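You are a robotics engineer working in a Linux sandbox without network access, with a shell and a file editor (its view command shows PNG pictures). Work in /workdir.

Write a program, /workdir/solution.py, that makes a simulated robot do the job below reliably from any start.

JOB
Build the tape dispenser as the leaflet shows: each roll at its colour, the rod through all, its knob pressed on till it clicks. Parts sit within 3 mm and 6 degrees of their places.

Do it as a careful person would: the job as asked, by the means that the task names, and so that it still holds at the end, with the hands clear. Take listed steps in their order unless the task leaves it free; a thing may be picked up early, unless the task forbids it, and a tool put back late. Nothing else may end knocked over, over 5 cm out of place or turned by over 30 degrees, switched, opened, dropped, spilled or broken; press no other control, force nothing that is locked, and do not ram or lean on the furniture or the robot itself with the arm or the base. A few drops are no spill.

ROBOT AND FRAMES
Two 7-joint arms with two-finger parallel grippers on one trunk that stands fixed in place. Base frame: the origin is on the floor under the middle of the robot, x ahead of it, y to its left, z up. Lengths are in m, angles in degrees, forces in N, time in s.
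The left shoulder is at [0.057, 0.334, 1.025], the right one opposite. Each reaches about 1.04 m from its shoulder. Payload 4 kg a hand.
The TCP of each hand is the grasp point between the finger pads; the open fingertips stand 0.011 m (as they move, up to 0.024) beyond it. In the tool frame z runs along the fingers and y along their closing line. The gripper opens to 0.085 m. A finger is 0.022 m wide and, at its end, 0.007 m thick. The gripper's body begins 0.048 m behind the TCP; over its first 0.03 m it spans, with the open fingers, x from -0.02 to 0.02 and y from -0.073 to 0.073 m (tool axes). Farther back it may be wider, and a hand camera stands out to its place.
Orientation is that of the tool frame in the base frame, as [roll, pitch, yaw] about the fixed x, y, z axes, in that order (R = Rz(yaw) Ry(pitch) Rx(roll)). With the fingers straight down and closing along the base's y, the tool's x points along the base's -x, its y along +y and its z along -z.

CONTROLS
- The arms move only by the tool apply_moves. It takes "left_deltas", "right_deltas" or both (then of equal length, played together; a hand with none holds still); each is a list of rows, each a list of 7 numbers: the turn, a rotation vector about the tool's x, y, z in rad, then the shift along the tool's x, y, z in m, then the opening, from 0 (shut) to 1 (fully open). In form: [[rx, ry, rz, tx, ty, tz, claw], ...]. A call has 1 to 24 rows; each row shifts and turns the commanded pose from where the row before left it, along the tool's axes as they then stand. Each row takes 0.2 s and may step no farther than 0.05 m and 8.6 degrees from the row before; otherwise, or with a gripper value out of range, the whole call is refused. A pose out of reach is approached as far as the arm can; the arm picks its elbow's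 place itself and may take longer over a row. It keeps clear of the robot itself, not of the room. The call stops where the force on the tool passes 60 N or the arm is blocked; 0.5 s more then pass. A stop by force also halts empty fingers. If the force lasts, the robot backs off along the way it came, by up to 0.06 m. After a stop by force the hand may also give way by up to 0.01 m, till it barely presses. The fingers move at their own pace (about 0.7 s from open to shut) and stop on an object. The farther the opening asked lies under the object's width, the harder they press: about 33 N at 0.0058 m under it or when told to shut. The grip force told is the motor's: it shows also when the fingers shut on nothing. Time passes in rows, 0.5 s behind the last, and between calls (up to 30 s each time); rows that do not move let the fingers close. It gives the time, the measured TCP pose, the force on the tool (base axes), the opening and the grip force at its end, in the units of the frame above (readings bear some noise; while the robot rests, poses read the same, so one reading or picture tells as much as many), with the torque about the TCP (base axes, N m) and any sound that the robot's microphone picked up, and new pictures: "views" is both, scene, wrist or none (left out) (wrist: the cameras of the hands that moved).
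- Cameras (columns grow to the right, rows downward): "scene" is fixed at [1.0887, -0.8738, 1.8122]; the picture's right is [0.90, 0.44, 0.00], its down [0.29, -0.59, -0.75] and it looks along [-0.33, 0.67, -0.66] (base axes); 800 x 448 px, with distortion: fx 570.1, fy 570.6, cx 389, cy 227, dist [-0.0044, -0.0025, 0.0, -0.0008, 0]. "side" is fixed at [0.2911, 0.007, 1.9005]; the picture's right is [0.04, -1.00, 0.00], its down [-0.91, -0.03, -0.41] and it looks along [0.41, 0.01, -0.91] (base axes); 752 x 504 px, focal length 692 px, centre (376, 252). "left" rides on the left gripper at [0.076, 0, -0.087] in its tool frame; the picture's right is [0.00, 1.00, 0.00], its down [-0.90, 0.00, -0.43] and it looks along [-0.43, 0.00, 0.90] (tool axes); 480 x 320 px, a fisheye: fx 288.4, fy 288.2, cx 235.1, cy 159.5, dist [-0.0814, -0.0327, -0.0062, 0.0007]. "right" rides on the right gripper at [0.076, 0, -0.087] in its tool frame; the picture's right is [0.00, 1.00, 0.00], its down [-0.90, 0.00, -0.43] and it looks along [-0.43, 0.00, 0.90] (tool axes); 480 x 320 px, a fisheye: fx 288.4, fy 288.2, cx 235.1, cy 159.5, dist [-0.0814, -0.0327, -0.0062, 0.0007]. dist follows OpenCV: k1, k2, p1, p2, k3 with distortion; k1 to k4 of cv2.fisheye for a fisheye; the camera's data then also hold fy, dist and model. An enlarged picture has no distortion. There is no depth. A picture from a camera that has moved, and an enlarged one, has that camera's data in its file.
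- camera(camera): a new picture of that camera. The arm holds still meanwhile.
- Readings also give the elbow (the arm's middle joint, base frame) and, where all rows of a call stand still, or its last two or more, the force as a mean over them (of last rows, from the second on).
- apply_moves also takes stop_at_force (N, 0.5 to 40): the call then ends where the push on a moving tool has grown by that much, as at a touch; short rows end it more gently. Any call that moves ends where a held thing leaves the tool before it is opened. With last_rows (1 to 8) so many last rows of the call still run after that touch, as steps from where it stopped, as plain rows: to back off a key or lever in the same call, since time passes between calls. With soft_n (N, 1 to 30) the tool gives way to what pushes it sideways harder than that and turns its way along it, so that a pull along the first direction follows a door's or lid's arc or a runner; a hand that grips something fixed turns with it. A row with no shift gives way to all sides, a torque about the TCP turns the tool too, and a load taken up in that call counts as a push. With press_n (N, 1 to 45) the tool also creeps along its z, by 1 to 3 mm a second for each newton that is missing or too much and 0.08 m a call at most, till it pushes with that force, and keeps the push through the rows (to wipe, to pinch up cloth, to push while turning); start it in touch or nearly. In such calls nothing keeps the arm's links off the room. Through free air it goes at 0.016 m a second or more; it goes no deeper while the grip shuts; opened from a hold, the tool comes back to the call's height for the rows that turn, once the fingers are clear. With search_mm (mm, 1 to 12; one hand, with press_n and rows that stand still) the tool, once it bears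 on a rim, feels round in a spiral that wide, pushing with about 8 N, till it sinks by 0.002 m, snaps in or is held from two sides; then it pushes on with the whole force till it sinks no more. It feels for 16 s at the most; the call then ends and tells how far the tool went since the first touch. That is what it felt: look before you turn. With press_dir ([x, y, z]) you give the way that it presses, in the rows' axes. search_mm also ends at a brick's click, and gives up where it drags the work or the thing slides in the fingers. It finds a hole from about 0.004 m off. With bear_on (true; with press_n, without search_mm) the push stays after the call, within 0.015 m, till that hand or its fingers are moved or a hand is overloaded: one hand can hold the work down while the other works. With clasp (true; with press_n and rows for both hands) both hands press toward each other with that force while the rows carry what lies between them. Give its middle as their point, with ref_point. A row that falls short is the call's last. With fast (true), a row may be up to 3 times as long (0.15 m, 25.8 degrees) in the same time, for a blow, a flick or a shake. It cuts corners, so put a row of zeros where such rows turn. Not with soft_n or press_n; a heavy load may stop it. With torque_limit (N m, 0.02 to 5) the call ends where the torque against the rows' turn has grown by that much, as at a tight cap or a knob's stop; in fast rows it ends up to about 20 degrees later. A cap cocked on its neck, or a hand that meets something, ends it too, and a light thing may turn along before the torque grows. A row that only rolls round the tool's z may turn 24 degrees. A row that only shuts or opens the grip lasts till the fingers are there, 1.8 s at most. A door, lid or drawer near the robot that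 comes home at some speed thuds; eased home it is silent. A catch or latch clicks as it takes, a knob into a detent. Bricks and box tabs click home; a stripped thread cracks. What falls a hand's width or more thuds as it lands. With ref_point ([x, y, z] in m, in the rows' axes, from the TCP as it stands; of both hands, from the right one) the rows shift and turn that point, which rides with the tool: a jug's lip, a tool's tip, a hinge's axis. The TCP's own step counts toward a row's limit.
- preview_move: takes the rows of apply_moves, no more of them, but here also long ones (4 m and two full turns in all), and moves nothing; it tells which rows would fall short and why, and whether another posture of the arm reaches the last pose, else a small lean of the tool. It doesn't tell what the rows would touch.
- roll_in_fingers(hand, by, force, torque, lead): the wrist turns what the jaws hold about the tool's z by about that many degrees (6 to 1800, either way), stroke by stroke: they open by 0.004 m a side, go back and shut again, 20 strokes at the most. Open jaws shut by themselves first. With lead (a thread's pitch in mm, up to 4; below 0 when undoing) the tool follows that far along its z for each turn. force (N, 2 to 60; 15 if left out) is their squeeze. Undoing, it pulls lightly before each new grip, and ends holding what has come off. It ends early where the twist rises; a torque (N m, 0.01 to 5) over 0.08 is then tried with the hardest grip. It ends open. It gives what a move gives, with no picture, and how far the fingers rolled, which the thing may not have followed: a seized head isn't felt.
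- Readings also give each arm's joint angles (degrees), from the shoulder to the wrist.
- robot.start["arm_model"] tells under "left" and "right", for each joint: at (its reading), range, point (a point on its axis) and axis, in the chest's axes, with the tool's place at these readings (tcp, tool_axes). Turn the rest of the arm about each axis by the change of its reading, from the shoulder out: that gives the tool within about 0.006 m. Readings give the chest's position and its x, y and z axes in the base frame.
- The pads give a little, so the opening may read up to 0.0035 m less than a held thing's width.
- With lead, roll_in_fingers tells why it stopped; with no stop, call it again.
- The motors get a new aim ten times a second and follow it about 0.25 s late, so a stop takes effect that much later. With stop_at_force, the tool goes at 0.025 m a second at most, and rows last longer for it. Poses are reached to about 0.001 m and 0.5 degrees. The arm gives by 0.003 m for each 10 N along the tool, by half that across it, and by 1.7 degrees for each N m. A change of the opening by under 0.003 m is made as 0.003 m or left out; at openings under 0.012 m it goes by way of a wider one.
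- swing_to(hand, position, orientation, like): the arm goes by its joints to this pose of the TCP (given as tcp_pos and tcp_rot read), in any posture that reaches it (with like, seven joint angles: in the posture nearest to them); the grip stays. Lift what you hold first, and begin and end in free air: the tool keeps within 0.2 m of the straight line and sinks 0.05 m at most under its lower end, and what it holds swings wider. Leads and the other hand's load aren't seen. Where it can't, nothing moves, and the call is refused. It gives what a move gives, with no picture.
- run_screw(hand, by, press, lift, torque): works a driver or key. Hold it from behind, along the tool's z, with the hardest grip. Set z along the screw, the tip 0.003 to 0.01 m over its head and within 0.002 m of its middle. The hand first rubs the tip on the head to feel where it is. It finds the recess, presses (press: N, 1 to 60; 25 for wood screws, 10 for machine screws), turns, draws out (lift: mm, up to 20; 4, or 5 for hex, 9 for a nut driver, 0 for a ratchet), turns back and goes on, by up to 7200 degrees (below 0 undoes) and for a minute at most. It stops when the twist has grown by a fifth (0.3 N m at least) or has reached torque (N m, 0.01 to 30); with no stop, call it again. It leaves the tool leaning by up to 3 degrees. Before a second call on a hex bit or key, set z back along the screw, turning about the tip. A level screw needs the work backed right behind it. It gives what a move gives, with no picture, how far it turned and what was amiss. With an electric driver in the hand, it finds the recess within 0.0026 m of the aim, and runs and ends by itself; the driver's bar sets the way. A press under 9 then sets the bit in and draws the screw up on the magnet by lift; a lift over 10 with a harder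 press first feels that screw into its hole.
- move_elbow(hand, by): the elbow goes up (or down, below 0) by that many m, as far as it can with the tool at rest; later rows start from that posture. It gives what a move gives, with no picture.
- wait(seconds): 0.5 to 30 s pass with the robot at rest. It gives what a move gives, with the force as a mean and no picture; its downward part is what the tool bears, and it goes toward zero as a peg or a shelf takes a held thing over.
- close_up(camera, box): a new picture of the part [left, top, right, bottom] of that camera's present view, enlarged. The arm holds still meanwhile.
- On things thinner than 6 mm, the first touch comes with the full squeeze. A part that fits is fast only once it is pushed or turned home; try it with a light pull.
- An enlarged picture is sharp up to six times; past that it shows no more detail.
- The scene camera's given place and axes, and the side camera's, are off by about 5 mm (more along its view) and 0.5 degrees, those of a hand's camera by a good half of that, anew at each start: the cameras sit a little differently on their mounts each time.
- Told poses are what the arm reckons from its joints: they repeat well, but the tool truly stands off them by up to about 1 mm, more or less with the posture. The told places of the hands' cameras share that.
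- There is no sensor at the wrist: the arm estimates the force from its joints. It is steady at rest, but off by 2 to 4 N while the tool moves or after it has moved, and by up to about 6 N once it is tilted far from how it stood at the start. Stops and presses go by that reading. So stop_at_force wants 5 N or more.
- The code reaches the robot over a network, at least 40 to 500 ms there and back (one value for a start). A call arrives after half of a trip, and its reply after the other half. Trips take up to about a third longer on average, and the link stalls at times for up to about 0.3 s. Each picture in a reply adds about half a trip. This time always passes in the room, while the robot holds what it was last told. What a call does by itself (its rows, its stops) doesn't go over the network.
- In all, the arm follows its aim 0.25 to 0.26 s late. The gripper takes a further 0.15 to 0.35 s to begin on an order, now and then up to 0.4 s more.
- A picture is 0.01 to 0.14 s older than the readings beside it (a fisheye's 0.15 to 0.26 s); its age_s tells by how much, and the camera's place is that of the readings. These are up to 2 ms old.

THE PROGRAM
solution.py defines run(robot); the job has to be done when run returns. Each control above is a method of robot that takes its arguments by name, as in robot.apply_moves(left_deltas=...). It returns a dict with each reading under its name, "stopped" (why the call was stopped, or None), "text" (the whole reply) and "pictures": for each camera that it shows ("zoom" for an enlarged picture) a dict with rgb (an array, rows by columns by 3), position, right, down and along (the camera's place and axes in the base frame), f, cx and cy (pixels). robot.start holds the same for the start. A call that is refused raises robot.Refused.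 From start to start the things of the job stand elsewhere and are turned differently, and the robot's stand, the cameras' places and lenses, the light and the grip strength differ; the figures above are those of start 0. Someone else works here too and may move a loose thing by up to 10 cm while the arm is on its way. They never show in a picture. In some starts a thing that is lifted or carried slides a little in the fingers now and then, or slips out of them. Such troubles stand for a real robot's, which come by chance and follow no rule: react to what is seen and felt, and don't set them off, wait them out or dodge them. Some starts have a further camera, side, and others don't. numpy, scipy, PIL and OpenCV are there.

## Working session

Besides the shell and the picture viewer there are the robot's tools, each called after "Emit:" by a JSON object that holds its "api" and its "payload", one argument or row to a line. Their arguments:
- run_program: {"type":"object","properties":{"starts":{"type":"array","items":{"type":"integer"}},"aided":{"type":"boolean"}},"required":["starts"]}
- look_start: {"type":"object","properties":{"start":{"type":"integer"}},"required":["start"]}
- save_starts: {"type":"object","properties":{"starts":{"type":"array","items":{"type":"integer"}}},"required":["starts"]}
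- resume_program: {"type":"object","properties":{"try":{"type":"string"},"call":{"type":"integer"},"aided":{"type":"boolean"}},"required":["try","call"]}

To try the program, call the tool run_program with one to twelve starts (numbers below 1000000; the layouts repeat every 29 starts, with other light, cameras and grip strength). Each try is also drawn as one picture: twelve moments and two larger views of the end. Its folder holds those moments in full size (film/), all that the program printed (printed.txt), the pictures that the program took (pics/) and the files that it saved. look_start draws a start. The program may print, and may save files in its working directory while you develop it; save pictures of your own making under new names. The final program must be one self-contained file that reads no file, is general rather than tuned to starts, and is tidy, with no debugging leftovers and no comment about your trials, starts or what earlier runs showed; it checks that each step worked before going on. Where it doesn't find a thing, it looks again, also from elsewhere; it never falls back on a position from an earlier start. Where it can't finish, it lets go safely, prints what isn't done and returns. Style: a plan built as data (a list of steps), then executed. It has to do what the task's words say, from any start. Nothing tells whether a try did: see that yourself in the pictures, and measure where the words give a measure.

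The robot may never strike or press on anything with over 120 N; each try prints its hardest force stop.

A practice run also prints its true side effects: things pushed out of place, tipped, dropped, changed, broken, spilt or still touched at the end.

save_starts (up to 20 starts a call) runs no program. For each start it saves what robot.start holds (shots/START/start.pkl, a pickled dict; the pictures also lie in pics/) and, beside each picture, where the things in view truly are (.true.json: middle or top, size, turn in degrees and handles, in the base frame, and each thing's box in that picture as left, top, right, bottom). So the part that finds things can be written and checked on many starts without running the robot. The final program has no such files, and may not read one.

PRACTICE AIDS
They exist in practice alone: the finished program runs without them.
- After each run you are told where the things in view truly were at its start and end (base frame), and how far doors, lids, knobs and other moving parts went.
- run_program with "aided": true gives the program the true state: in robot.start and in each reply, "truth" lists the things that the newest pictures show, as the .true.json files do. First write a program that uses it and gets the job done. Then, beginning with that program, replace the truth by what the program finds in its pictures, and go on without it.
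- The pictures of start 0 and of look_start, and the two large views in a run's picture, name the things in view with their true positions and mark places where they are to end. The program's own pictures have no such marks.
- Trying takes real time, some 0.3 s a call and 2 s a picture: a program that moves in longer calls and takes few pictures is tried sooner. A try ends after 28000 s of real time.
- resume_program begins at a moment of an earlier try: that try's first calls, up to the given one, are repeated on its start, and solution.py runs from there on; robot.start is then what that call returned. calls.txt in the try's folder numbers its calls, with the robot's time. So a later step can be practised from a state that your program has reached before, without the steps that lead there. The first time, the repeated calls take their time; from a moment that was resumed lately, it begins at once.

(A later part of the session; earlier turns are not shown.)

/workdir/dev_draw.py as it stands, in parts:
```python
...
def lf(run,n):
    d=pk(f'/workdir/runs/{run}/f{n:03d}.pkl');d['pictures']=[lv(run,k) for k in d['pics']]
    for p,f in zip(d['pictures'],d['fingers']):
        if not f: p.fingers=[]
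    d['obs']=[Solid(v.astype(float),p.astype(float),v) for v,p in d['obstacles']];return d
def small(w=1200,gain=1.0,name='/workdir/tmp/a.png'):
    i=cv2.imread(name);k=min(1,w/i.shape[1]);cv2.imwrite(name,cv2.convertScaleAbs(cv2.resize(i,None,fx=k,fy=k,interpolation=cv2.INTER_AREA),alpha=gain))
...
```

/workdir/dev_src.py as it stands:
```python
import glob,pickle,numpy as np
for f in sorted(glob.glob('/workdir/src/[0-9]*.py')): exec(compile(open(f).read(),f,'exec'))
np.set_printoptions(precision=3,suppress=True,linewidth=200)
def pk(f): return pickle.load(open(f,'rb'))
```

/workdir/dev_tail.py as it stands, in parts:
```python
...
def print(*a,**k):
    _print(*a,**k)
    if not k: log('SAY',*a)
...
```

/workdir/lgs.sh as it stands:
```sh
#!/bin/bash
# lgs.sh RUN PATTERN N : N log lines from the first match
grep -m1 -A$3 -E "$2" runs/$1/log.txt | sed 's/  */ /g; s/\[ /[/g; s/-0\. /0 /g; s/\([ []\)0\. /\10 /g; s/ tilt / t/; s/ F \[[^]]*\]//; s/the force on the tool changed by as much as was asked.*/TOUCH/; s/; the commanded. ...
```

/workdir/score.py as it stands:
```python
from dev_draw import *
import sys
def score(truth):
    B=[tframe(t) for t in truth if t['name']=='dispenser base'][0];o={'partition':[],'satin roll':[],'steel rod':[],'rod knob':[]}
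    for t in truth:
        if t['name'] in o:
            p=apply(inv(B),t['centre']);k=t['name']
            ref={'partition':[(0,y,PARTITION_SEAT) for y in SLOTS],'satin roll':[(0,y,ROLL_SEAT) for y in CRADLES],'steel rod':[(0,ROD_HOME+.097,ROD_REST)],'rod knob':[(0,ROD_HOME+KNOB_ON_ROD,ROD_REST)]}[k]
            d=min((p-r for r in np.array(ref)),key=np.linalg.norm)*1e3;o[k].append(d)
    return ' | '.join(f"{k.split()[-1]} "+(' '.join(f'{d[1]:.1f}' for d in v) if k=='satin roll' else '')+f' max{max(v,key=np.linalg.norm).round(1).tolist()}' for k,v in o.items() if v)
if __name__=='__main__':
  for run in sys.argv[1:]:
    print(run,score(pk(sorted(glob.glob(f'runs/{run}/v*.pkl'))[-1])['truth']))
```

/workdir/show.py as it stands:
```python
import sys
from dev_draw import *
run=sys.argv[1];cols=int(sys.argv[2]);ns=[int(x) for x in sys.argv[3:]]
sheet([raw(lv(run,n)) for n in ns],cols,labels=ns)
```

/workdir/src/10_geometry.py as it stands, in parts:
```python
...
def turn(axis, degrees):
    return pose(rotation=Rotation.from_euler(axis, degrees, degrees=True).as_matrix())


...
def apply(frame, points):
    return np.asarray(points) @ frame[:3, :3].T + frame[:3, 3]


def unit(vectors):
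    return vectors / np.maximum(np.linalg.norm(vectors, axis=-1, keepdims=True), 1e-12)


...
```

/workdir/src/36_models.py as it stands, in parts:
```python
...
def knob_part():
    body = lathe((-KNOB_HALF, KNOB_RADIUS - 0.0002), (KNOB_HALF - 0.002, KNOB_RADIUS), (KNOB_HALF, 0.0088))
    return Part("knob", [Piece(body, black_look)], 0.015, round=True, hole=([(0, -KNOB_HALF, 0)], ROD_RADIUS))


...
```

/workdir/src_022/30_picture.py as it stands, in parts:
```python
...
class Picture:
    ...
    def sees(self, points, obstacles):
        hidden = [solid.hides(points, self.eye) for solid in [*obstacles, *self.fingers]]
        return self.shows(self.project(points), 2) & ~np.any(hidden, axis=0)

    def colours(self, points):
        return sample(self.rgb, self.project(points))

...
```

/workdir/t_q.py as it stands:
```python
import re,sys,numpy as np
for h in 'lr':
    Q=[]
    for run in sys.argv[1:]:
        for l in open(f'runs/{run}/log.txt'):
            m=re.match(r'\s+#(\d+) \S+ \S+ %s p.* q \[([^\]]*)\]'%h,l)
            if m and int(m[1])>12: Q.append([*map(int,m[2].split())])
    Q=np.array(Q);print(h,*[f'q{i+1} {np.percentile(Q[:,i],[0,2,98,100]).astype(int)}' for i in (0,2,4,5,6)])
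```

Emit:
{"api": "run_program", "payload": {
  "starts": [9,12,13,14,15,16,17,18],
  "aided": true
}}

```text
start 9: the program ran to its end; ended at 583 s after 388 calls; force stops 0; side effects: none; picture: runs/024_start9/film.png
truly, at the start (base frame, m): dispenser base middle [0.716, 0.153, 0.752], turned -85.0 degrees; partition middle [0.735, 0.505, 0.771], turned -90.0 degrees; partition middle [0.735, 0.467, 0.771], turned -90.0 degrees; partition middle [0.735, 0.429, 0.771], turned -90.0 degrees; partition middle [0.735, 0.391, 0.771], turned -90.0 degrees; partition middle [0.735, 0.353, 0.771], turned -90.0 degrees; partition middle [0.735, 0.315, 0.771], turned -90.0 degrees; satin roll middle [0.738, -0.184, 0.772], turned -82.0 degrees; satin roll middle [0.715, -0.033, 0.772], turned -82.0 degrees; satin roll middle [0.745, -0.235, 0.772], turned -82.0 degrees; satin roll middle [0.73, -0.134, 0.772], turned -82.0 degrees; satin roll middle [0.723, -0.083, 0.772], turned -82.0 degrees; steel rod middle [0.636, -0.149, 0.758], turned -172.0 degrees; rod knob middle [0.644, 0.364, 0.755], turned 0.0 degrees
truly, at the end (base frame, m): dispenser base middle [0.718, 0.154, 0.752], turned -85.0 degrees; partition middle [0.726, 0.068, 0.775], turned -85.0 degrees; partition middle [0.723, 0.102, 0.775], turned -85.0 degrees; partition middle [0.72, 0.137, 0.775], turned -85.0 degrees; partition middle [0.717, 0.172, 0.775], turned -85.0 degrees; partition middle [0.714, 0.205, 0.775], turned -85.0 degrees; partition middle [0.711, 0.24, 0.775], turned -85.0 degrees; satin roll middle [0.712, 0.224, 0.782], turned -85.0 degrees; satin roll middle [0.715, 0.189, 0.782], turned -85.0 degrees; satin roll middle [0.718, 0.154, 0.782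], turned -85.0 degrees; satin roll middle [0.722, 0.119, 0.782], turned -85.0 degrees; satin roll middle [0.725, 0.084, 0.782], turned -85.0 degrees; steel rod middle [0.718, 0.15, 0.785], turned -175.0 degrees; rod knob middle [0.71, 0.255, 0.785], turned 4.0 degrees; partition tray middle [0.7, 0.41, 0.748], turned -90.0 degrees; yellow t-shirt middle [0.778, -0.506, 0.77], its own corners (two of the hem, then the upper outer ends) [[0.767, -0.474, 0.749], [0.76, -0.5, 0.741], [0.692, -0.564, 0.741], [0.878, -0.479, 0.742]], the middle of its top edge [0.795, -0.55, 0.742], 21% lying open
roll onto mark 1: the white roll slipped out of the right hand
roll onto mark 1: the white roll slipped out of the right hand
The dispenser is built.

start 12: the program ran to its end; ended at 625 s after 366 calls; force stops 0; side effects: none; picture: runs/024_start12/film.png
truly, at the start (base frame, m): dispenser base middle [0.745, 0.106, 0.752], turned -86.0 degrees; partition middle [0.735, 0.455, 0.771], turned -90.0 degrees; partition middle [0.735, 0.417, 0.771], turned -90.0 degrees; partition middle [0.735, 0.379, 0.771], turned -90.0 degrees; partition middle [0.735, 0.341, 0.771], turned -90.0 degrees; partition middle [0.735, 0.303, 0.771], turned -90.0 degrees; partition middle [0.735, 0.265, 0.771], turned -90.0 degrees; satin roll middle [0.74, -0.234, 0.772], turned -81.0 degrees; satin roll middle [0.716, -0.083, 0.772], turned -81.0 degrees; satin roll middle [0.749, -0.285, 0.772], turned -81.0 degrees; satin roll middle [0.732, -0.184, 0.772], turned -81.0 degrees; satin roll middle [0.724, -0.134, 0.772], turned -81.0 degrees; steel rod middle [0.638, -0.201, 0.758], turned -171.0 degrees; rod knob middle [0.643, 0.314, 0.755], turned 0.0 degrees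; satin roll tray middle [0.694, -0.19, 0.749], turned -81.0 degrees
truly, at the end (base frame, m): dispenser base middle [0.749, 0.106, 0.752], turned -86.0 degrees; partition middle [0.754, 0.02, 0.775], turned -86.0 degrees; partition middle [0.752, 0.054, 0.775], turned -86.0 degrees; partition middle [0.75, 0.088, 0.775], turned -86.0 degrees; partition middle [0.747, 0.123, 0.775], turned -86.0 degrees; partition middle [0.745, 0.157, 0.775], turned -86.0 degrees; partition middle [0.743, 0.192, 0.775], turned -86.0 degrees; satin roll middle [0.744, 0.174, 0.782], turned -86.0 degrees; satin roll middle [0.746, 0.14, 0.782], turned -86.0 degrees; satin roll middle [0.749, 0.106, 0.782], turned -86.0 degrees; satin roll middle [0.751, 0.071, 0.782], turned -86.0 degrees; satin roll middle [0.753, 0.037, 0.782], turned -86.0 degrees; steel rod middle [0.748, 0.102, 0.785], turned -176.0 degrees; rod knob middle [0.74, 0.208, 0.785], turned 4.0 degrees; partition tray middle [0.7, 0.36, 0.748], turned -90.0 degrees; yellow t-shirt middle [0.778, -0.556, 0.77], its own corners (two of the hem, then the upper outer ends) [[0.767, -0.524, 0.749], [0.76, -0.55, 0.741], [0.692, -0.614, 0.741], [0.878, -0.529, 0.742]], the middle of its top edge [0.795, -0.6, 0.742], 21% lying open
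roll onto mark 4: the green roll slipped out of the right hand
The dispenser is built.

start 13: the program ran to its end; ended at 565 s after 390 calls; force stops 0; side effects: none; picture: runs/024_start13/film.png
truly, at the start (base frame, m): dispenser base middle [0.711, -0.01, 0.752], turned -86.0 degrees; partition middle [0.735, 0.355, 0.771], turned -90.0 degrees; partition middle [0.735, 0.317, 0.771], turned -90.0 degrees; partition middle [0.735, 0.279, 0.771], turned -90.0 degrees; partition middle [0.735, 0.241, 0.771], turned -90.0 degrees; partition middle [0.735, 0.203, 0.771], turned -90.0 degrees; partition middle [0.735, 0.165, 0.771], turned -90.0 degrees; satin roll middle [0.733, -0.34, 0.772], turned -86.0 degrees; satin roll middle [0.721, -0.187, 0.772], turned -86.0 degrees; satin roll middle [0.736, -0.391, 0.772], turned -86.0 degrees; satin roll middle [0.729, -0.289, 0.772], turned -86.0 degrees; satin roll middle [0.725, -0.238, 0.772], turned -86.0 degrees; steel rod middle [0.634, -0.297, 0.758], turned -176.0 degrees; rod knob middle [0.643, 0.214, 0.755], turned 0.0 degrees; partition tray middle [0.7, 0.26, 0.748], turned -90.0 degrees; satin roll tray middle [0.69, -0.292, 0.749], turned -86.0 degrees
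truly, at the end (base frame, m): dispenser base middle [0.712, -0.009, 0.752], turned -87.0 degrees; partition middle [0.717, -0.096, 0.775], turned -87.0 degrees; partition middle [0.715, -0.061, 0.775], turned -87.0 degrees; partition middle [0.713, -0.026, 0.775], turned -87.0 degrees; partition middle [0.711, 0.008, 0.775], turned -87.0 degrees; partition middle [0.709, 0.042, 0.775], turned -87.0 degrees; partition middle [0.707, 0.077, 0.775], turned -87.0 degrees; satin roll middle [0.709, 0.06, 0.782], turned -87.0 degrees; satin roll middle [0.711, 0.026, 0.782], turned -87.0 degrees; satin roll middle [0.712, -0.01, 0.782], turned -87.0 degrees; satin roll middle [0.714, -0.044, 0.782], turned -87.0 degrees; satin roll middle [0.716, -0.078, 0.782], turned -87.0 degrees; steel rod middle [0.711, -0.012, 0.785], turned -177.0 degrees; rod knob middle [0.705, 0.093, 0.785], turned 3.0 degrees; satin roll tray middle [0.69, -0.292, 0.749], turned -86.0 degrees; partition tray middle [0.7, 0.26, 0.748], turned -90.0 degrees
roll onto mark 1: the white roll is not where it was
The dispenser is built.

start 14: the program ran to its end; ended at 768 s after 518 calls; force stops 0; side effects: none; picture: runs/024_start14/film.png
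truly, at the start (base frame, m): dispenser base middle [0.741, 0.074, 0.752], turned -98.0 degrees; partition middle [0.697, 0.444, 0.771], turned -87.0 degrees; partition middle [0.7, 0.406, 0.771], turned -87.0 degrees; partition middle [0.702, 0.368, 0.771], turned -87.0 degrees; partition middle [0.704, 0.33, 0.771], turned -87.0 degrees; partition middle [0.706, 0.292, 0.771], turned -87.0 degrees; partition middle [0.708, 0.254, 0.771], turned -87.0 degrees; satin roll middle [0.701, -0.246, 0.772], turned -88.0 degrees; satin roll middle [0.696, -0.093, 0.772], turned -88.0 degrees; satin roll middle [0.702, -0.297, 0.772], turned -88.0 degrees; satin roll middle [0.699, -0.195, 0.772], turned -88.0 degrees; satin roll middle [0.698, -0.144, 0.772], turned -88.0 degrees; steel rod middle [0.604, -0.199, 0.758], turned -178.0 degrees; rod knob middle [0.614, 0.298, 0.755], turned 3.0 degrees; partition tray middle [0.668, 0.347, 0.748], turned -87.0 degrees; satin roll tray middle [0.661, -0.196, 0.749], turned -88.0 degrees
truly, at the end (base frame, m): dispenser base middle [0.745, 0.075, 0.752], turned -97.0 degrees; partition middle [0.735, -0.011, 0.775], turned -97.0 degrees; partition middle [0.739, 0.023, 0.775], turned -97.0 degrees; partition middle [0.744, 0.057, 0.775], turned -97.0 degrees; partition middle [0.748, 0.092, 0.775], turned -97.0 degrees; partition middle [0.752, 0.126, 0.775], turned -97.0 degrees; partition middle [0.756, 0.161, 0.775], turned -97.0 degrees; satin roll middle [0.753, 0.144, 0.782], turned -97.0 degrees; satin roll middle [0.749, 0.109, 0.782], turned -97.0 degrees; satin roll middle [0.745, 0.075, 0.782], turned -97.0 degrees; satin roll middle [0.741, 0.04, 0.782], turned -97.0 degrees; satin roll middle [0.737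, 0.006, 0.782], turned -97.0 degrees; steel rod middle [0.744, 0.071, 0.785], turned 173.0 degrees; rod knob middle [0.758, 0.176, 0.785], turned -7.0 degrees; partition tray middle [0.668, 0.347, 0.748], turned -87.0 degrees; yellow t-shirt middle [0.778, -0.556, 0.77], its own corners (two of the hem, then the upper outer ends) [[0.767, -0.524, 0.749], [0.76, -0.55, 0.741], [0.692, -0.614, 0.741], [0.878, -0.529, 0.742]], the middle of its top edge [0.795, -0.6, 0.742], 21% lying open
knob onto the rod: the knob slipped out of the left hand
knob onto the rod: the knob has come off the rod
knob onto the rod: the knob has to go back on its stand for a new grip
The dispenser is built.

start 15: the program ran to its end; ended at 498 s after 352 calls; force stops 0; side effects: none; picture: runs/024_start15/film.png
truly, at the start (base frame, m): dispenser base middle [0.717, 0.07, 0.752], turned -81.0 degrees; partition middle [0.673, 0.455, 0.771], turned -75.0 degrees; partition middle [0.683, 0.418, 0.771], turned -75.0 degrees; partition middle [0.693, 0.382, 0.771], turned -75.0 degrees; partition middle [0.702, 0.345, 0.771], turned -75.0 degrees; partition middle [0.712, 0.308, 0.771], turned -75.0 degrees; partition middle [0.722, 0.271, 0.771], turned -75.0 degrees; satin roll middle [0.737, -0.243, 0.772], turned -89.0 degrees; satin roll middle [0.735, -0.09, 0.772], turned -89.0 degrees; satin roll middle [0.738, -0.294, 0.772], turned -89.0 degrees; satin roll middle [0.736, -0.192, 0.772], turned -89.0 degrees; satin roll middle [0.736, -0.141, 0.772], turned -89.0 degrees; steel rod middle [0.641, -0.194, 0.758], turned -179.0 degrees; rod knob middle [0.621, 0.295, 0.755], turned 15.0 degrees; partition tray middle [0.664, 0.354, 0.748], turned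 -75.0 degrees
truly, at the end (base frame, m): dispenser base middle [0.718, 0.071, 0.752], turned -81.0 degrees; partition middle [0.73, -0.015, 0.775], turned -81.0 degrees; partition middle [0.725, 0.019, 0.775], turned -81.0 degrees; partition middle [0.72, 0.054, 0.775], turned -81.0 degrees; partition middle [0.715, 0.088, 0.775], turned -81.0 degrees; partition middle [0.71, 0.122, 0.775], turned -81.0 degrees; partition middle [0.705, 0.156, 0.775], turned -81.0 degrees; satin roll middle [0.707, 0.139, 0.782], turned -81.0 degrees; satin roll middle [0.713, 0.104, 0.782], turned -81.0 degrees; satin roll middle [0.717, 0.071, 0.782], turned -81.0 degrees; satin roll middle [0.723, 0.037, 0.782], turned -81.0 degrees; satin roll middle [0.728, 0.001, 0.782], turned -81.0 degrees; steel rod middle [0.717, 0.066, 0.785], turned -171.0 degrees; rod knob middle [0.701, 0.171, 0.785], turned 9.0 degrees; partition tray middle [0.664, 0.354, 0.748], turned -75.0 degrees; yellow t-shirt middle [0.778, -0.556, 0.77], its own corners (two of the hem, then the upper outer ends) [[0.767, -0.524, 0.749], [0.76, -0.55, 0.741], [0.692, -0.614, 0.741], [0.878, -0.529, 0.742]], the middle of its top edge [0.795, -0.6, 0.742], 21% lying open
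The dispenser is built.

start 16: the program ran to its end; ended at 468 s after 348 calls; force stops 0; side effects: none; picture: runs/024_start16/film.png
truly, at the start (base frame, m): dispenser base middle [0.759, 0.084, 0.752], turned -88.0 degrees; partition middle [0.713, 0.446, 0.771], turned -88.0 degrees; partition middle [0.714, 0.408, 0.771], turned -88.0 degrees; partition middle [0.715, 0.37, 0.771], turned -88.0 degrees; partition middle [0.716, 0.332, 0.771], turned -88.0 degrees; partition middle [0.717, 0.294, 0.771], turned -88.0 degrees; partition middle [0.718, 0.256, 0.771], turned -88.0 degrees; satin roll middle [0.729, -0.24, 0.772], turned -75.0 degrees; satin roll middle [0.688, -0.092, 0.772], turned -75.0 degrees; satin roll middle [0.743, -0.289, 0.772], turned -75.0 degrees; satin roll middle [0.716, -0.191, 0.772], turned -75.0 degrees; satin roll middle [0.702, -0.142, 0.772], turned -75.0 degrees; steel rod middle [0.624, -0.217, 0.758], turned -165.0 degrees; rod knob middle [0.625, 0.302, 0.755], turned 2.0 degrees; satin roll tray middle [0.678, -0.201, 0.749], turned -75.0 degrees
truly, at the end (base frame, m): dispenser base middle [0.764, 0.084, 0.752], turned -88.0 degrees; partition middle [0.767, -0.002, 0.775], turned -88.0 degrees; partition middle [0.766, 0.032, 0.775], turned -88.0 degrees; partition middle [0.764, 0.066, 0.775], turned -88.0 degrees; partition middle [0.763, 0.101, 0.775], turned -88.0 degrees; partition middle [0.762, 0.136, 0.775], turned -88.0 degrees; partition middle [0.76, 0.17, 0.775], turned -88.0 degrees; satin roll middle [0.761, 0.153, 0.782], turned -88.0 degrees; satin roll middle [0.763, 0.118, 0.782], turned -88.0 degrees; satin roll middle [0.764, 0.083, 0.782], turned -88.0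 degrees; satin roll middle [0.766, 0.049, 0.782], turned -88.0 degrees; satin roll middle [0.767, 0.014, 0.782], turned -88.0 degrees; steel rod middle [0.763, 0.081, 0.785], turned -178.0 degrees; rod knob middle [0.758, 0.187, 0.785], turned 2.0 degrees; partition tray middle [0.681, 0.348, 0.748], turned -88.0 degrees; yellow t-shirt middle [0.778, -0.556, 0.77], its own corners (two of the hem, then the upper outer ends) [[0.767, -0.524, 0.749], [0.76, -0.55, 0.741], [0.692, -0.614, 0.741], [0.878, -0.529, 0.742]], the middle of its top edge [0.795, -0.6, 0.742], 21% lying open
The dispenser is built.

start 17: the program ran to its end; ended at 495 s after 383 calls; force stops 0; side effects: none; picture: runs/024_start17/film.png
truly, at the start (base frame, m): dispenser base middle [0.723, -0.004, 0.752], turned -101.0 degrees; partition middle [0.714, 0.359, 0.771], turned -97.0 degrees; partition middle [0.709, 0.321, 0.771], turned -97.0 degrees; partition middle [0.705, 0.283, 0.771], turned -97.0 degrees; partition middle [0.701, 0.245, 0.771], turned -97.0 degrees; partition middle [0.696, 0.208, 0.771], turned -97.0 degrees; partition middle [0.692, 0.17, 0.771], turned -97.0 degrees; satin roll middle [0.709, -0.331, 0.772], turned -96.0 degrees; satin roll middle [0.723, -0.178, 0.772], turned -96.0 degrees; satin roll middle [0.704, -0.381, 0.772], turned -96.0 degrees; satin roll middle [0.713, -0.28, 0.772], turned -96.0 degrees; satin roll middle [0.718, -0.229, 0.772], turned -96.0 degrees; steel rod middle [0.619, -0.272, 0.758], turned 174.0 degrees; rod knob middle [0.607, 0.229, 0.755], turned -7.0 degrees; satin roll tray middle [0.675, -0.276, 0.749], turned -96.0 degrees
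truly, at the end (base frame, m): dispenser base middle [0.726, -0.007, 0.752], turned -101.0 degrees; partition middle [0.71, -0.092, 0.775], turned -101.0 degrees; partition middle [0.717, -0.058, 0.775], turned -101.0 degrees; partition middle [0.723, -0.024, 0.775], turned -101.0 degrees; partition middle [0.729, 0.01, 0.775], turned -101.0 degrees; partition middle [0.736, 0.044, 0.775], turned -101.0 degrees; partition middle [0.742, 0.078, 0.775], turned -101.0 degrees; satin roll middle [0.738, 0.062, 0.782], turned -102.0 degrees; satin roll middle [0.732, 0.027, 0.782], turned -101.0 degrees; satin roll middle [0.726, -0.005, 0.782], turned -101.0 degrees; satin roll middle [0.72, -0.039, 0.782], turned -101.0 degrees; satin roll middle [0.713, -0.075, 0.782], turned -101.0 degrees; steel rod middle [0.724, -0.011, 0.785], turned 169.0 degrees; rod knob middle [0.745, 0.093, 0.785], turned -11.0 degrees; satin roll tray middle [0.675, -0.276, 0.749], turned -96.0 degrees; partition tray middle [0.669, 0.265, 0.748], turned -97.0 degrees
The dispenser is built.

start 18: the program ran to its end; ended at 602 s after 342 calls; force stops 0; side effects: none; picture: runs/024_start18/film.png
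truly, at the start (base frame, m): dispenser base middle [0.705, 0.096, 0.752], turned -80.0 degrees; partition middle [0.737, 0.453, 0.771], turned -91.0 degrees; partition middle [0.737, 0.415, 0.771], turned -91.0 degrees; partition middle [0.736, 0.377, 0.771], turned -91.0 degrees; partition middle [0.736, 0.339, 0.771], turned -91.0 degrees; partition middle [0.736, 0.301, 0.771], turned -91.0 degrees; partition middle [0.735, 0.263, 0.771], turned -91.0 degrees; satin roll middle [0.72, -0.226, 0.772], turned -94.0 degrees; satin roll middle [0.73, -0.074, 0.772], turned -94.0 degrees; satin roll middle [0.717, -0.277, 0.772], turned -94.0 degrees; satin roll middle [0.723, -0.175, 0.772], turned -94.0 degrees; satin roll middle [0.727, -0.125, 0.772], turned -94.0 degrees; steel rod middle [0.628, -0.17, 0.758], turned 176.0 degrees; rod knob middle [0.644, 0.313, 0.755], turned -1.0 degrees; partition tray middle [0.701, 0.358, 0.748], turned -91.0 degrees
truly, at the end (base frame, m): dispenser base middle [0.709, 0.097, 0.752], turned -79.0 degrees; partition middle [0.725, 0.012, 0.775], turned -79.0 degrees; partition middle [0.718, 0.046, 0.775], turned -79.0 degrees; partition middle [0.712, 0.08, 0.775], turned -79.0 degrees; partition middle [0.706, 0.114, 0.775], turned -80.0 degrees; partition middle [0.7, 0.148, 0.775], turned -80.0 degrees; partition middle [0.693, 0.181, 0.775], turned -80.0 degrees; satin roll middle [0.697, 0.165, 0.782], turned -79.0 degrees; satin roll middle [0.703, 0.13, 0.782], turned -79.0 degrees; satin roll middle [0.709, 0.096, 0.782], turned -79.0 degrees; satin roll middle [0.716, 0.063, 0.782], turned -79.0 degrees; satin roll middle [0.722, 0.029, 0.782], turned -79.0 degrees; steel rod middle [0.709, 0.093, 0.785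], turned -169.0 degrees; rod knob middle [0.689, 0.197, 0.785], turned 10.0 degrees; partition tray middle [0.701, 0.359, 0.748], turned -91.0 degrees; yellow t-shirt middle [0.778, -0.556, 0.77], its own corners (two of the hem, then the upper outer ends) [[0.767, -0.524, 0.749], [0.76, -0.55, 0.741], [0.692, -0.614, 0.741], [0.878, -0.529, 0.742]], the middle of its top edge [0.795, -0.6, 0.742], 21% lying open
The dispenser is built.
```

```bash
cd /workdir; cp -r src src_024; python score.py $(cd runs; ls -d 024_*); for r in runs/024_*; do echo $r $(grep -c snap $r/log.txt) $(grep -h "snap" $r/log.txt | head -1 | sed 's/.*F \(\[[^]]*\]\).*\(heard.*\)/\1 \2/') $(grep -c "swing" $r/log.txt); done; python t_q.py $(cd runs; ls -d 024_*)
```

```text
024_start12 partition  max[-1.0, 0.6, 0.0] | roll -1.2 -0.6 0.0 -0.4 0.3 max[-0.2, -1.2, 0.0] | rod  max[-1.3, -1.2, 0.0] | knob  max[-1.9, -0.9, 0.0]
024_start13 partition  max[-0.3, -1.0, 0.0] | roll -0.3 0.3 -1.0 -0.4 0.3 max[-0.1, -1.0, 0.0] | rod  max[-1.2, -0.2, 0.0] | knob  max[-1.7, -1.0, 0.0]
024_start14 partition  max[1.2, -0.6, 0.0] | roll 0.1 -0.5 0.0 -0.5 -0.1 max[0.3, -0.5, 0.0] | rod  max[-0.5, -1.3, 0.0] | knob  max[0.6, -1.4, 0.0]
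024_start15 partition  max[-1.6, -0.1, 0.0] | roll -0.5 -1.3 0.2 0.3 -1.3 max[-1.1, -1.3, 0.0] | rod  max[-1.8, -2.0, 0.0] | knob  max[-1.1, -1.8, 0.0]
024_start16 partition  max[-1.0, -0.7, 0.0] | roll -0.3 -0.7 -1.0 -0.3 -0.7 max[-0.0, -1.0, 0.0] | rod  max[-1.1, -0.2, 0.0] | knob  max[-2.4, -0.1, 0.0]
024_start17 partition  max[0.9, 0.3, 0.0] | roll 0.6 -0.2 2.0 2.1 0.2 max[0.2, 2.1, 0.0] | rod  max[-1.2, -1.6, 0.0] | knob  max[-0.4, -1.5, 0.0]
024_start18 partition  max[0.3, -1.2, 0.0] | roll -0.4 -1.2 -1.0 -0.0 0.2 max[1.2, -0.4, 0.0] | rod  max[-0.8, -1.2, 0.0] | knob  max[-0.6, -1.3, 0.0]
024_start9 partition  max[0.5, -0.9, 0.0] | roll 0.9 0.4 0.0 -0.5 -0.9 max[0.9, -0.9, 0.0] | rod  max[-0.3, -1.2, 0.0] | knob  max[0.8, -1.9, 0.0]
runs/024_start12 2 [-1.2, 24.2, 3.1] heard: snap 2
runs/024_start13 2 [-4.3, 24.0, 3.3] heard: snap 2
runs/024_start14 2 [0.6, 17.9, 1.3] heard: snap 2
runs/024_start15 2 [-4.5, 17.4, 1.1] heard: snap 2
runs/024_start16 2 [-1.3, 30.5, 8.0] heard: snap 2
runs/024_start17 2 [3.1, 10.7, 0.1] heard: snap 2
runs/024_start18 2 [-3.4, 16.9, 2.1] heard: snap 2
runs/024_start9 2 [-1.8, 16.2, 1.3] heard: snap 2
l q1 [-37 -23  45  97] q3 [-27 -11  28  63] q5 [-52 -43  19  23] q6 [ 4 13 69 85] q7 [-92 -88  34 114]
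r q1 [-70 -31  64  80] q3 [-52 -25  50  61] q5 [-66 -59  28  30] q6 [-22  -9  70  80] q7 [-86 -82  32  38]
```

View /workdir/runs/024_start14/film.png

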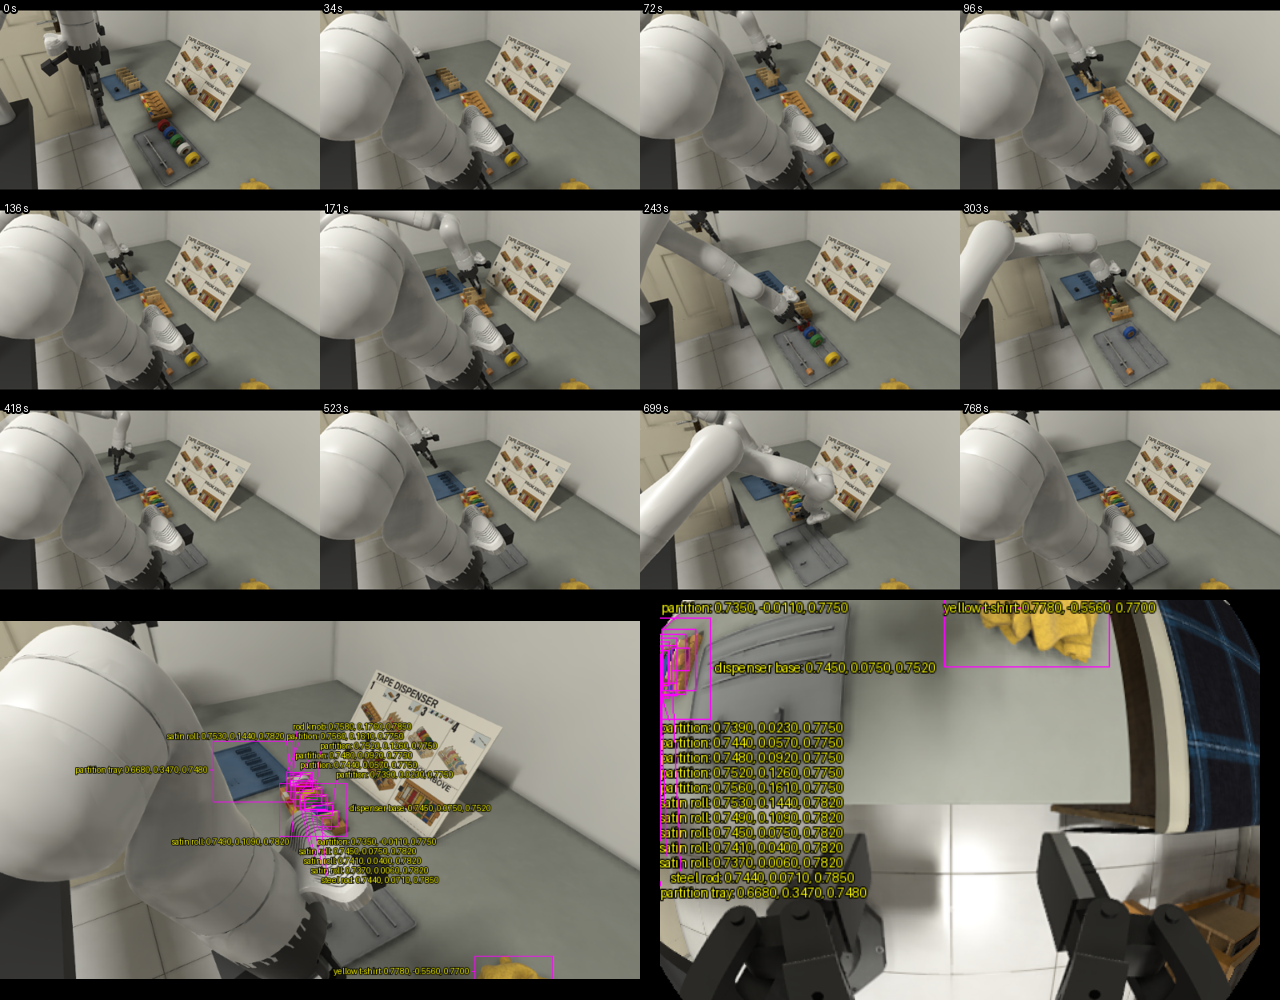

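```bash
cd /workdir && W=140 ./lgs.sh 024_start14 "SAY knob onto the rod: the knob slipped" 75 | grep -v "apply" | sed 's/ q \[[^]]*\]//' | head -48
```

```text
SAY knob onto the rod: the knob slipped out of the left hand
 state 1
 #292 search v[90] knob 1.9s 0.89 [649 410 759 80 -126 32] err [0.1 -1.5 4.2] y| 0.88 [643 402 780 87 32 71] err [-6. -9.9 25.3] y|
 #300 search v[91, 92, 93, 94] knob 6.0s 0.78 [650 412 754 -54 -56 -103] err [0.6 0.4 -1. ] y|
 #300 f108 v[91, 92, 93, 94] best_fit knob 0.64/0.34/176 d [1.8 0.6 0.2 -6. 0 8.7] err [0.6 -0.1 0.7] yaw -1.2 t90
 #300 f109 v[91, 92, 93, 94] best_fit knob 0.56/0.29/160 d [-3.3 0.8 2.1 1.8 0 -2.4] err [0.2 0 0.5] yaw -0.7 t90
 #300 f110 v[91, 92, 93, 94] best_fit knob 0.61/0.32/170 d [0.5 0.1 2.8 3.5 0 -1.7] err [0.6 -0.1 0.8] yaw -1.2 t90
 #300 f111 v[91, 92, 93, 94] best_fit knob 0.63/0.27/181 d [-0.2 1.1 0.1 -1.7 0 -5.5] err [-0.5 0.3 0.4] yaw -0.4 t90
 hole 0.20
 hole 0.20
 #302 f112 v[95] pick_up knob 0.60/0.28/44 d [0.4 -0.4 -3. -0.5 0 0.2] err [0.3 -0.5 -2.3] yaw -1.0 t90
 #304 t420.6 feel l p [658. 408.3 774.5] w 0.036
 #305 f113 v[96] pick_up knob 0.73/0.50/47 d [-0.3 0.2 1.5 -1.4 0 0.1] err [0.5 -0.2 -0.7] yaw -1.0 t90
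 #310 f114 v[97] track_base base 0.88/0.77/381 d [-0.2 0.6 -0.7 0 0. 0.1] err [-0.8 -0.3 -0.4] yaw -0.5 t0
 #319 f115 v[98] track_load knob 0.91/0.90/49 d [0 0.2 1.7 0.4 0 0 ] err [0.2 0 -0.5] yaw -0.4 t90
 #319 f116 v[98] track_load knob 0.90/0.87/45 d [1.3 0 9.4 -0.2 0 0.3] err [0.1 -0.1 -0.6] yaw -0.3 t90
 #319 f117 v[98] track_load knob 0.12/0.08/7 d [0.3 1.3 2.2 -2.2 0 0. ] err [0.6 1.1 -15.8] yaw -0.9 t90
 #320 f118 v[99] offer_knob sight 0.67/0.40/30 d [0.7 0.1 0.5 0 0. 0 ] err [-0.1 -0.4 0.2] yaw -0.5 t0
 #322 t447.2 feel l p [755.2 194.3 803.9] w 0.0221 stopped in row 10 (left hand): TOUCH
 #324 f119 v[100] track_load knob 0.91/0.88/49 d [0 0.3 0.3 1.4 0 0.1] err [0.2 1. -0.6] yaw 0.7 t90
 #324 f120 v[100] track_load knob 0.94/0.93/46 d [1.3 -0.2 7.7 -0.5 0 0.4] err [0.2 0.5 -1.1] yaw 0.7 t90
 #324 f121 v[100] track_load knob 0.20/0.10/12 d [0.3 -1.3 -0.7 -1.7 0 0.1] err [0.5 -0.7 -17.6] yaw 0.2 t90
 #325 f122 v[101] offer_knob sight 0.73/0.48/33 d [0.3 0.1 0.1 0 0. 0 ] err [-0.5 -0.3 -0.3] yaw -0.5 t0
 #327 t453.3 feel l p [755.2 190.9 806.1] w 0.0221 stopped in row 11 (left hand): TOUCH
 #329 f123 v[102] track_load knob 0.90/0.89/46 d [0.1 0 0. 0.1 0 0. ] err [0.2 0.7 -0.1] yaw -0.3 t90
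 #329 f124 v[102] track_load knob 0.94/0.94/49 d [1.3 -0.3 7.6 -1.3 0 0.3] err [0.1 0.5 -0.4] yaw -0.3 t90
 #329 f125 v[102] track_load knob 0.14/0.08/8 d [0.1 1.2 0.7 -1.4 0 0 ] err [0.2 1.9 -15.4] yaw -0.6 t90
 #330 f126 v[103] offer_knob sight 0.78/0.65/35 d [0.4 0.2 0.6 0 0. 0 ] err [-0.4 -0.2 0.2] yaw -0.5 t0
 #332 t459.6 feel l p [754.6 187.4 804.7] w 0.0221
 #335 f127 v[104] offset knob 0.00/0.00/0 d [0 0. 0 0. 0 0.] err [-9.2 -27.9 33.6] yaw 70.5 t0
 #349 search v[105, 106, 107, 108] knob 6.1s 0.52 [764 207 757 -63 -75 -72] err [-0.8 1.9 5.9] y|
 #349 f128 v[105, 106, 107, 108] best_fit knob 0.29/0.12/67 d [-6.1 0.5 1.9 -8. 0 1.7] err [0.2 3.9 0 ] yaw -16.6 t0
 #349 f129 v[105, 106, 107, 108] best_fit knob 0.14/0.03/36 d [2. -2.1 4.3 0.8 0 1.8] err [-7.4 -30.2 37.9] yaw 72.2 t0
 #349 f130 v[105, 106, 107, 108] best_fit knob 0.25/0.06/60 d [1.3 -0.8 1.9 3.8 0 0.8] err [-1.5 0.6 3.9] yaw -7.8 t0
 #349 f131 v[105, 106, 107, 108] best_fit knob 0.26/0.12/60 d [-0.5 -0.1 -0.2 -0.3 0 2.4] err [0.4 4.1 -0.5] yaw -16.9 t0
 hole 0.20
 hole 0.20
 #351 search v[109] knob 2.0s 0.50 [763 206 776 -117 87 64] err [-1.6 1.1 24.9] y| 0.48 [756 201 817 74 46 65] err [-8.8 -3.7 66. ] y|
```

```bash
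cd /workdir && grep -E "^STEP|offset" runs/024_start17/log.txt | sed -n '/roll onto mark 1/,$p' | sed 's/  */ /g' | cut -c1-130; W=140 ./lgs.sh 024_start13 "STEP.*roll onto mark 1" 30 | grep -v apply| sed 's/ q \[[^]]*\]//'
```

```text
STEP #153 roll onto mark 1
 #172 f67 v[53] offset roll 0.99/0.92/127 d [-0.2 -0.2 0.9 0.1 -0. 0. ] err [0.1 0.1 1. ] yaw 0.3 tilt 0
STEP #172 roll onto mark 2
 #190 f74 v[58] offset roll 1.00/1.00/128 d [-0.4 -0.2 0.6 -0. 0. 0. ] err [-0.5 0.7 0.9] yaw 0.3 tilt 7
STEP #190 roll onto mark 3
 #208 f81 v[63] offset roll 0.95/0.85/122 d [ 0.8 0.3 0.1 0.1 -0. 0.3] err [-0.3 -0.2 1.2] yaw -0.4 tilt 3
STEP #208 roll onto mark 4
 #226 f88 v[68] offset roll 1.00/1.00/128 d [ 1.3 0.3 0.6 0. -0. -0.1] err [0.3 0.7 0.9] yaw 0.4 tilt 0
STEP #226 roll onto mark 5
 #244 f95 v[73] offset roll 0.99/0.96/127 d [-0.4 -0. 0.6 -0.1 0. 0. ] err [ 0.2 -0.6 0.8] yaw 0.4 tilt 7
STEP #244 rod through all
STEP #282 knob onto the rod
 #312 f117 v[95] offset knob 0.54/0.12/37 d [ 0. -0.3 -1.2 4. -0. 0.8] err [-0.3 -3.2 -0.4] yaw 1.0 tilt 90
STEP #325 knob pressed till it clicks
STEP #340 last look at rod, rolls and knob
 #349 f125 v[101] offset rod 0.75/0.72/36 d [-1. -1.1 -0.5 0. 0. 0. ] err [-0.2 0.1 -0.2] yaw 0.4 tilt 90
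 #354 f127 v[103] offset roll 1.00/1.00/127 d [-0.4 -0.5 0.8 -0.2 0. -0. ] err [-0.7 -2.3 1. ] yaw 0.3 tilt 7
 #358 f129 v[105] offset roll 1.00/1.00/94 d [-0.3 0.4 0.5 -0.4 0. -0. ] err [-0.8 -2.2 0.2] yaw 0.3 tilt 7
 #362 f131 v[107] offset roll 0.98/0.93/125 d [ 0. 0.8 0.8 -0. 0. 0. ] err [-0.4 -1.8 1.2] yaw 0.4 tilt 7
 #366 f133 v[109] offset roll 1.00/1.00/127 d [-0.8 -2.2 1.4 -0.1 0. 0.2] err [-0.6 -1.9 0.8] yaw 0.3 tilt 7
 #374 f134 v[110] offset roll 1.00/1.00/128 d [-0.5 -1.4 1.5 -0.2 0. -0.1] err [-0.2 -1.2 0.8] yaw 0.0 tilt 7
 #378 f136 v[112] offset roll 1.00/1.00/94 d [-0.5 1.1 0.5 -0.7 0. -1.6] err [ 0.2 -1.2 0.7] yaw -0.3 tilt 7
 #382 f138 v[114] offset knob 0.75/0.59/40 d [ 0.5 -0.9 -3.5 -1.4 0. -0.5] err [-0.2 -1.6 -3.1] yaw -0.2 tilt 90
STEP #382 hands clear
STEP #172 roll onto mark 1
 #175 f76 v[61] pick_up roll 0.96/0.87/123 d [-0.3 3.5 1.4 -0.2 0 2.8] err [0 -0.1 1.4] yaw 0.2 t3
 #177 t269.8 feel r p [727.5 -339.9 814.3] w 0.0369
 #178 f77 v[62] pick_up roll 0.43/0.13/55 d [-0.2 0.2 -0.7 -0.2 0 0.1] err [-0.2 0.1 0.7] yaw 0.3 t3
SAY roll onto mark 1: the white roll is not where it was
 state 1
 #181 search v[63] white roll 1.7s 0.61 [732 -339 775 -174 -7 -35] err [-1.4 0.7 2.8] y| 0.56 [639 -339 813 -66 -65 -66] err [-94.1 1. 41.2|
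 #189 search v[64, 65, 66, 67] white roll 4.9s 0.44 [733 -340 777 3 -26 6] err [-0.4 0.1 4.6] y| 0.31 [733 -352 781 89 37 123] err [0 -11.5 
 #189 f78 v[64, 65, 66, 67] best_fit roll 0.57/0.50/646 d [-1.9 0.4 -3.6 -0.2 0 -2. ] err [-0.5 0.5 0.5] yaw 0.5 t3
 #189 f79 v[64, 65, 66, 67] best_fit roll 0.12/0.02/149 d [-0.7 0.5 -1.7 -1.8 0 5.6] err [-1.5 -12.6 8.7] yaw -7.8 t3
 #189 f80 v[64, 65, 66, 67] best_fit roll 0.57/0.50/648 d [-2.6 10.5 2.4 -32.3 0 -4.1] err [-0.5 0.5 0.5] yaw 0.5 t3
 #189 f81 v[64, 65, 66, 67] best_fit roll 0.69/0.18/663 d [-0.2 1.2 2.5 -2.3 0 0. ] err [-0.5 -0.3 0.5] yaw -0.0 t3
 #189 f82 v[64, 65, 66, 67] best_fit roll 0.68/0.16/660 d [-0.1 -0.4 2.5 -0.6 0 -2.4] err [-0.5 -0.3 0.5] yaw -0.0 t3
 #191 f83 v[68] pick_up roll 1.00/1.00/128 d [0.2 0.6 0.8 0.5 0 0.2] err [-0.4 0.2 1.2] yaw 0.2 t3
 #193 t294.5 feel r p [728.7 -339.9 814.2] w 0.0369
 #194 f84 v[69] pick_up roll 0.77/0.53/99 d [0.2 -0.1 -0.6 0 0 0.1] err [-0.2 0.1 0.7] yaw 0.3 t3
```

```bash
cd /workdir && python - <<'EOF'
from dev_draw import *
d=lf('024_start14',111);part=knob_part()
for F in (d['frame'],d['frame']@turn('x',180)):
  for p in d['pictures']:
    m=np.array(part.hole[0][0]);a=np.linspace(0,6.28,16);c=.004*np.c_[np.cos(a),0*a,np.sin(a)];inner,outer=(apply(F,m+s*c) for s in(.65,1.35))
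    print(p.n,p.eye.round(2),'facing %.2f'%(-F[:3,1]@unit(p.eye-apply(F,m))),p.sees(inner,[]).sum(),p.sees(inner,d['obs']).sum(),p.sees(outer,d['obs']).sum(),p.colours(inner).mean(),p.colours(outer).mean())
EOF
python show.py 024_start14 4 92 94 98 99 103 104 106 107; python -c "
from dev_draw import *;small(1400,1.5)"; grep track_base runs/024_start17/log.txt | tail -22 | sed 's/  */ /g' | cut -c1-120 | sed -n '1,3p;14,22p'
```

```text
91 [0.61 0.41 1.02] facing -0.21 16 16 16 0.53473085 0.5139113
92 [0.63 0.54 0.96] facing -0.33 16 16 16 0.35143223 0.3641591
93 [0.62 0.41 0.96] facing -0.22 16 16 16 0.43570343 0.40927908
94 [0.63 0.28 0.96] facing 0.04 16 16 16 0.23164017 0.27410874
91 [0.61 0.41 1.02] facing 0.13 16 16 16 0.6029983 0.63701546
92 [0.63 0.54 0.96] facing 0.25 16 16 16 0.34791616 0.37555823
93 [0.62 0.41 0.96] facing 0.11 16 16 16 0.48256168 0.505887
94 [0.63 0.28 0.96] facing -0.13 16 16 16 0.36066768 0.35661736
 #144 f56 v[46] track_base base 0.92/0.87/361 d [-0.2 -1.7 0.2 0. 0. -0. ] err [-0.7 -3. 0.3] yaw 0.1 tilt 0
 #164 f63 v[51] track_base base 0.89/0.73/400 d [ 0.8 1.2 -0.2 0. 0. 0.2] err [0.4 0. 0.1] yaw 0.3 tilt 0
 #182 f70 v[56] track_base base 0.91/0.85/438 d [ 0.2 -0.3 0.2 0. 0. 0. ] err [ 0.5 -0.3 0.3] yaw 0.3 tilt 0
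 #280 f109 v[89] track_base base 0.96/0.87/475 d [-0. 0. -0. 0. 0. -0.] err [-0.4 -1.4 -0.1] yaw 0.2 tilt 0
 #297 f112 v[92] track_base base 0.80/0.66/335 d [ 0.2 -0.2 -0.1 0. 0. 0. ] err [-0.2 -1.5 -0.2] yaw 0.2 tilt 0
 #347 f124 v[100] track_base base 0.96/0.90/404 d [0.4 2.3 0.5 0. 0. 0.2] err [-0.4 0.6 0.3] yaw 0.4 tilt 0
 #352 f126 v[102] track_base base 0.96/0.91/445 d [ 0.4 -2.2 -0.1 0. 0. -0.1] err [-0.4 -1.7 0.2] yaw 0.3 tilt 0
 #356 f128 v[104] track_base base 0.97/0.90/471 d [-0. 1.1 -0.5 0. 0. 0. ] err [-0.2 -0.6 -0.3] yaw 0.4 tilt 0
 #360 f130 v[106] track_base base 0.96/0.90/480 d [-0.4 -0.1 0.6 0. 0. 0. ] err [-0.6 -0.6 0.3] yaw 0.4 tilt 0
 #364 f132 v[108] track_base base 0.97/0.88/480 d [ 0.5 0.7 -1. 0. 0. -0.2] err [ 0. 0. -0.6] yaw 0.2 tilt 0
 #376 f135 v[111] track_base base 0.96/0.89/462 d [-0.1 -1.7 0.8 0. 0. 0.1] err [-0.4 -1.6 0.2] yaw 0.3 tilt 0
 #380 f137 v[113] track_base base 0.96/0.89/434 d [-0.2 0.4 0.1 0. 0. -0. ] err [-0.6 -1.2 0.3] yaw 0.3 tilt 0
```

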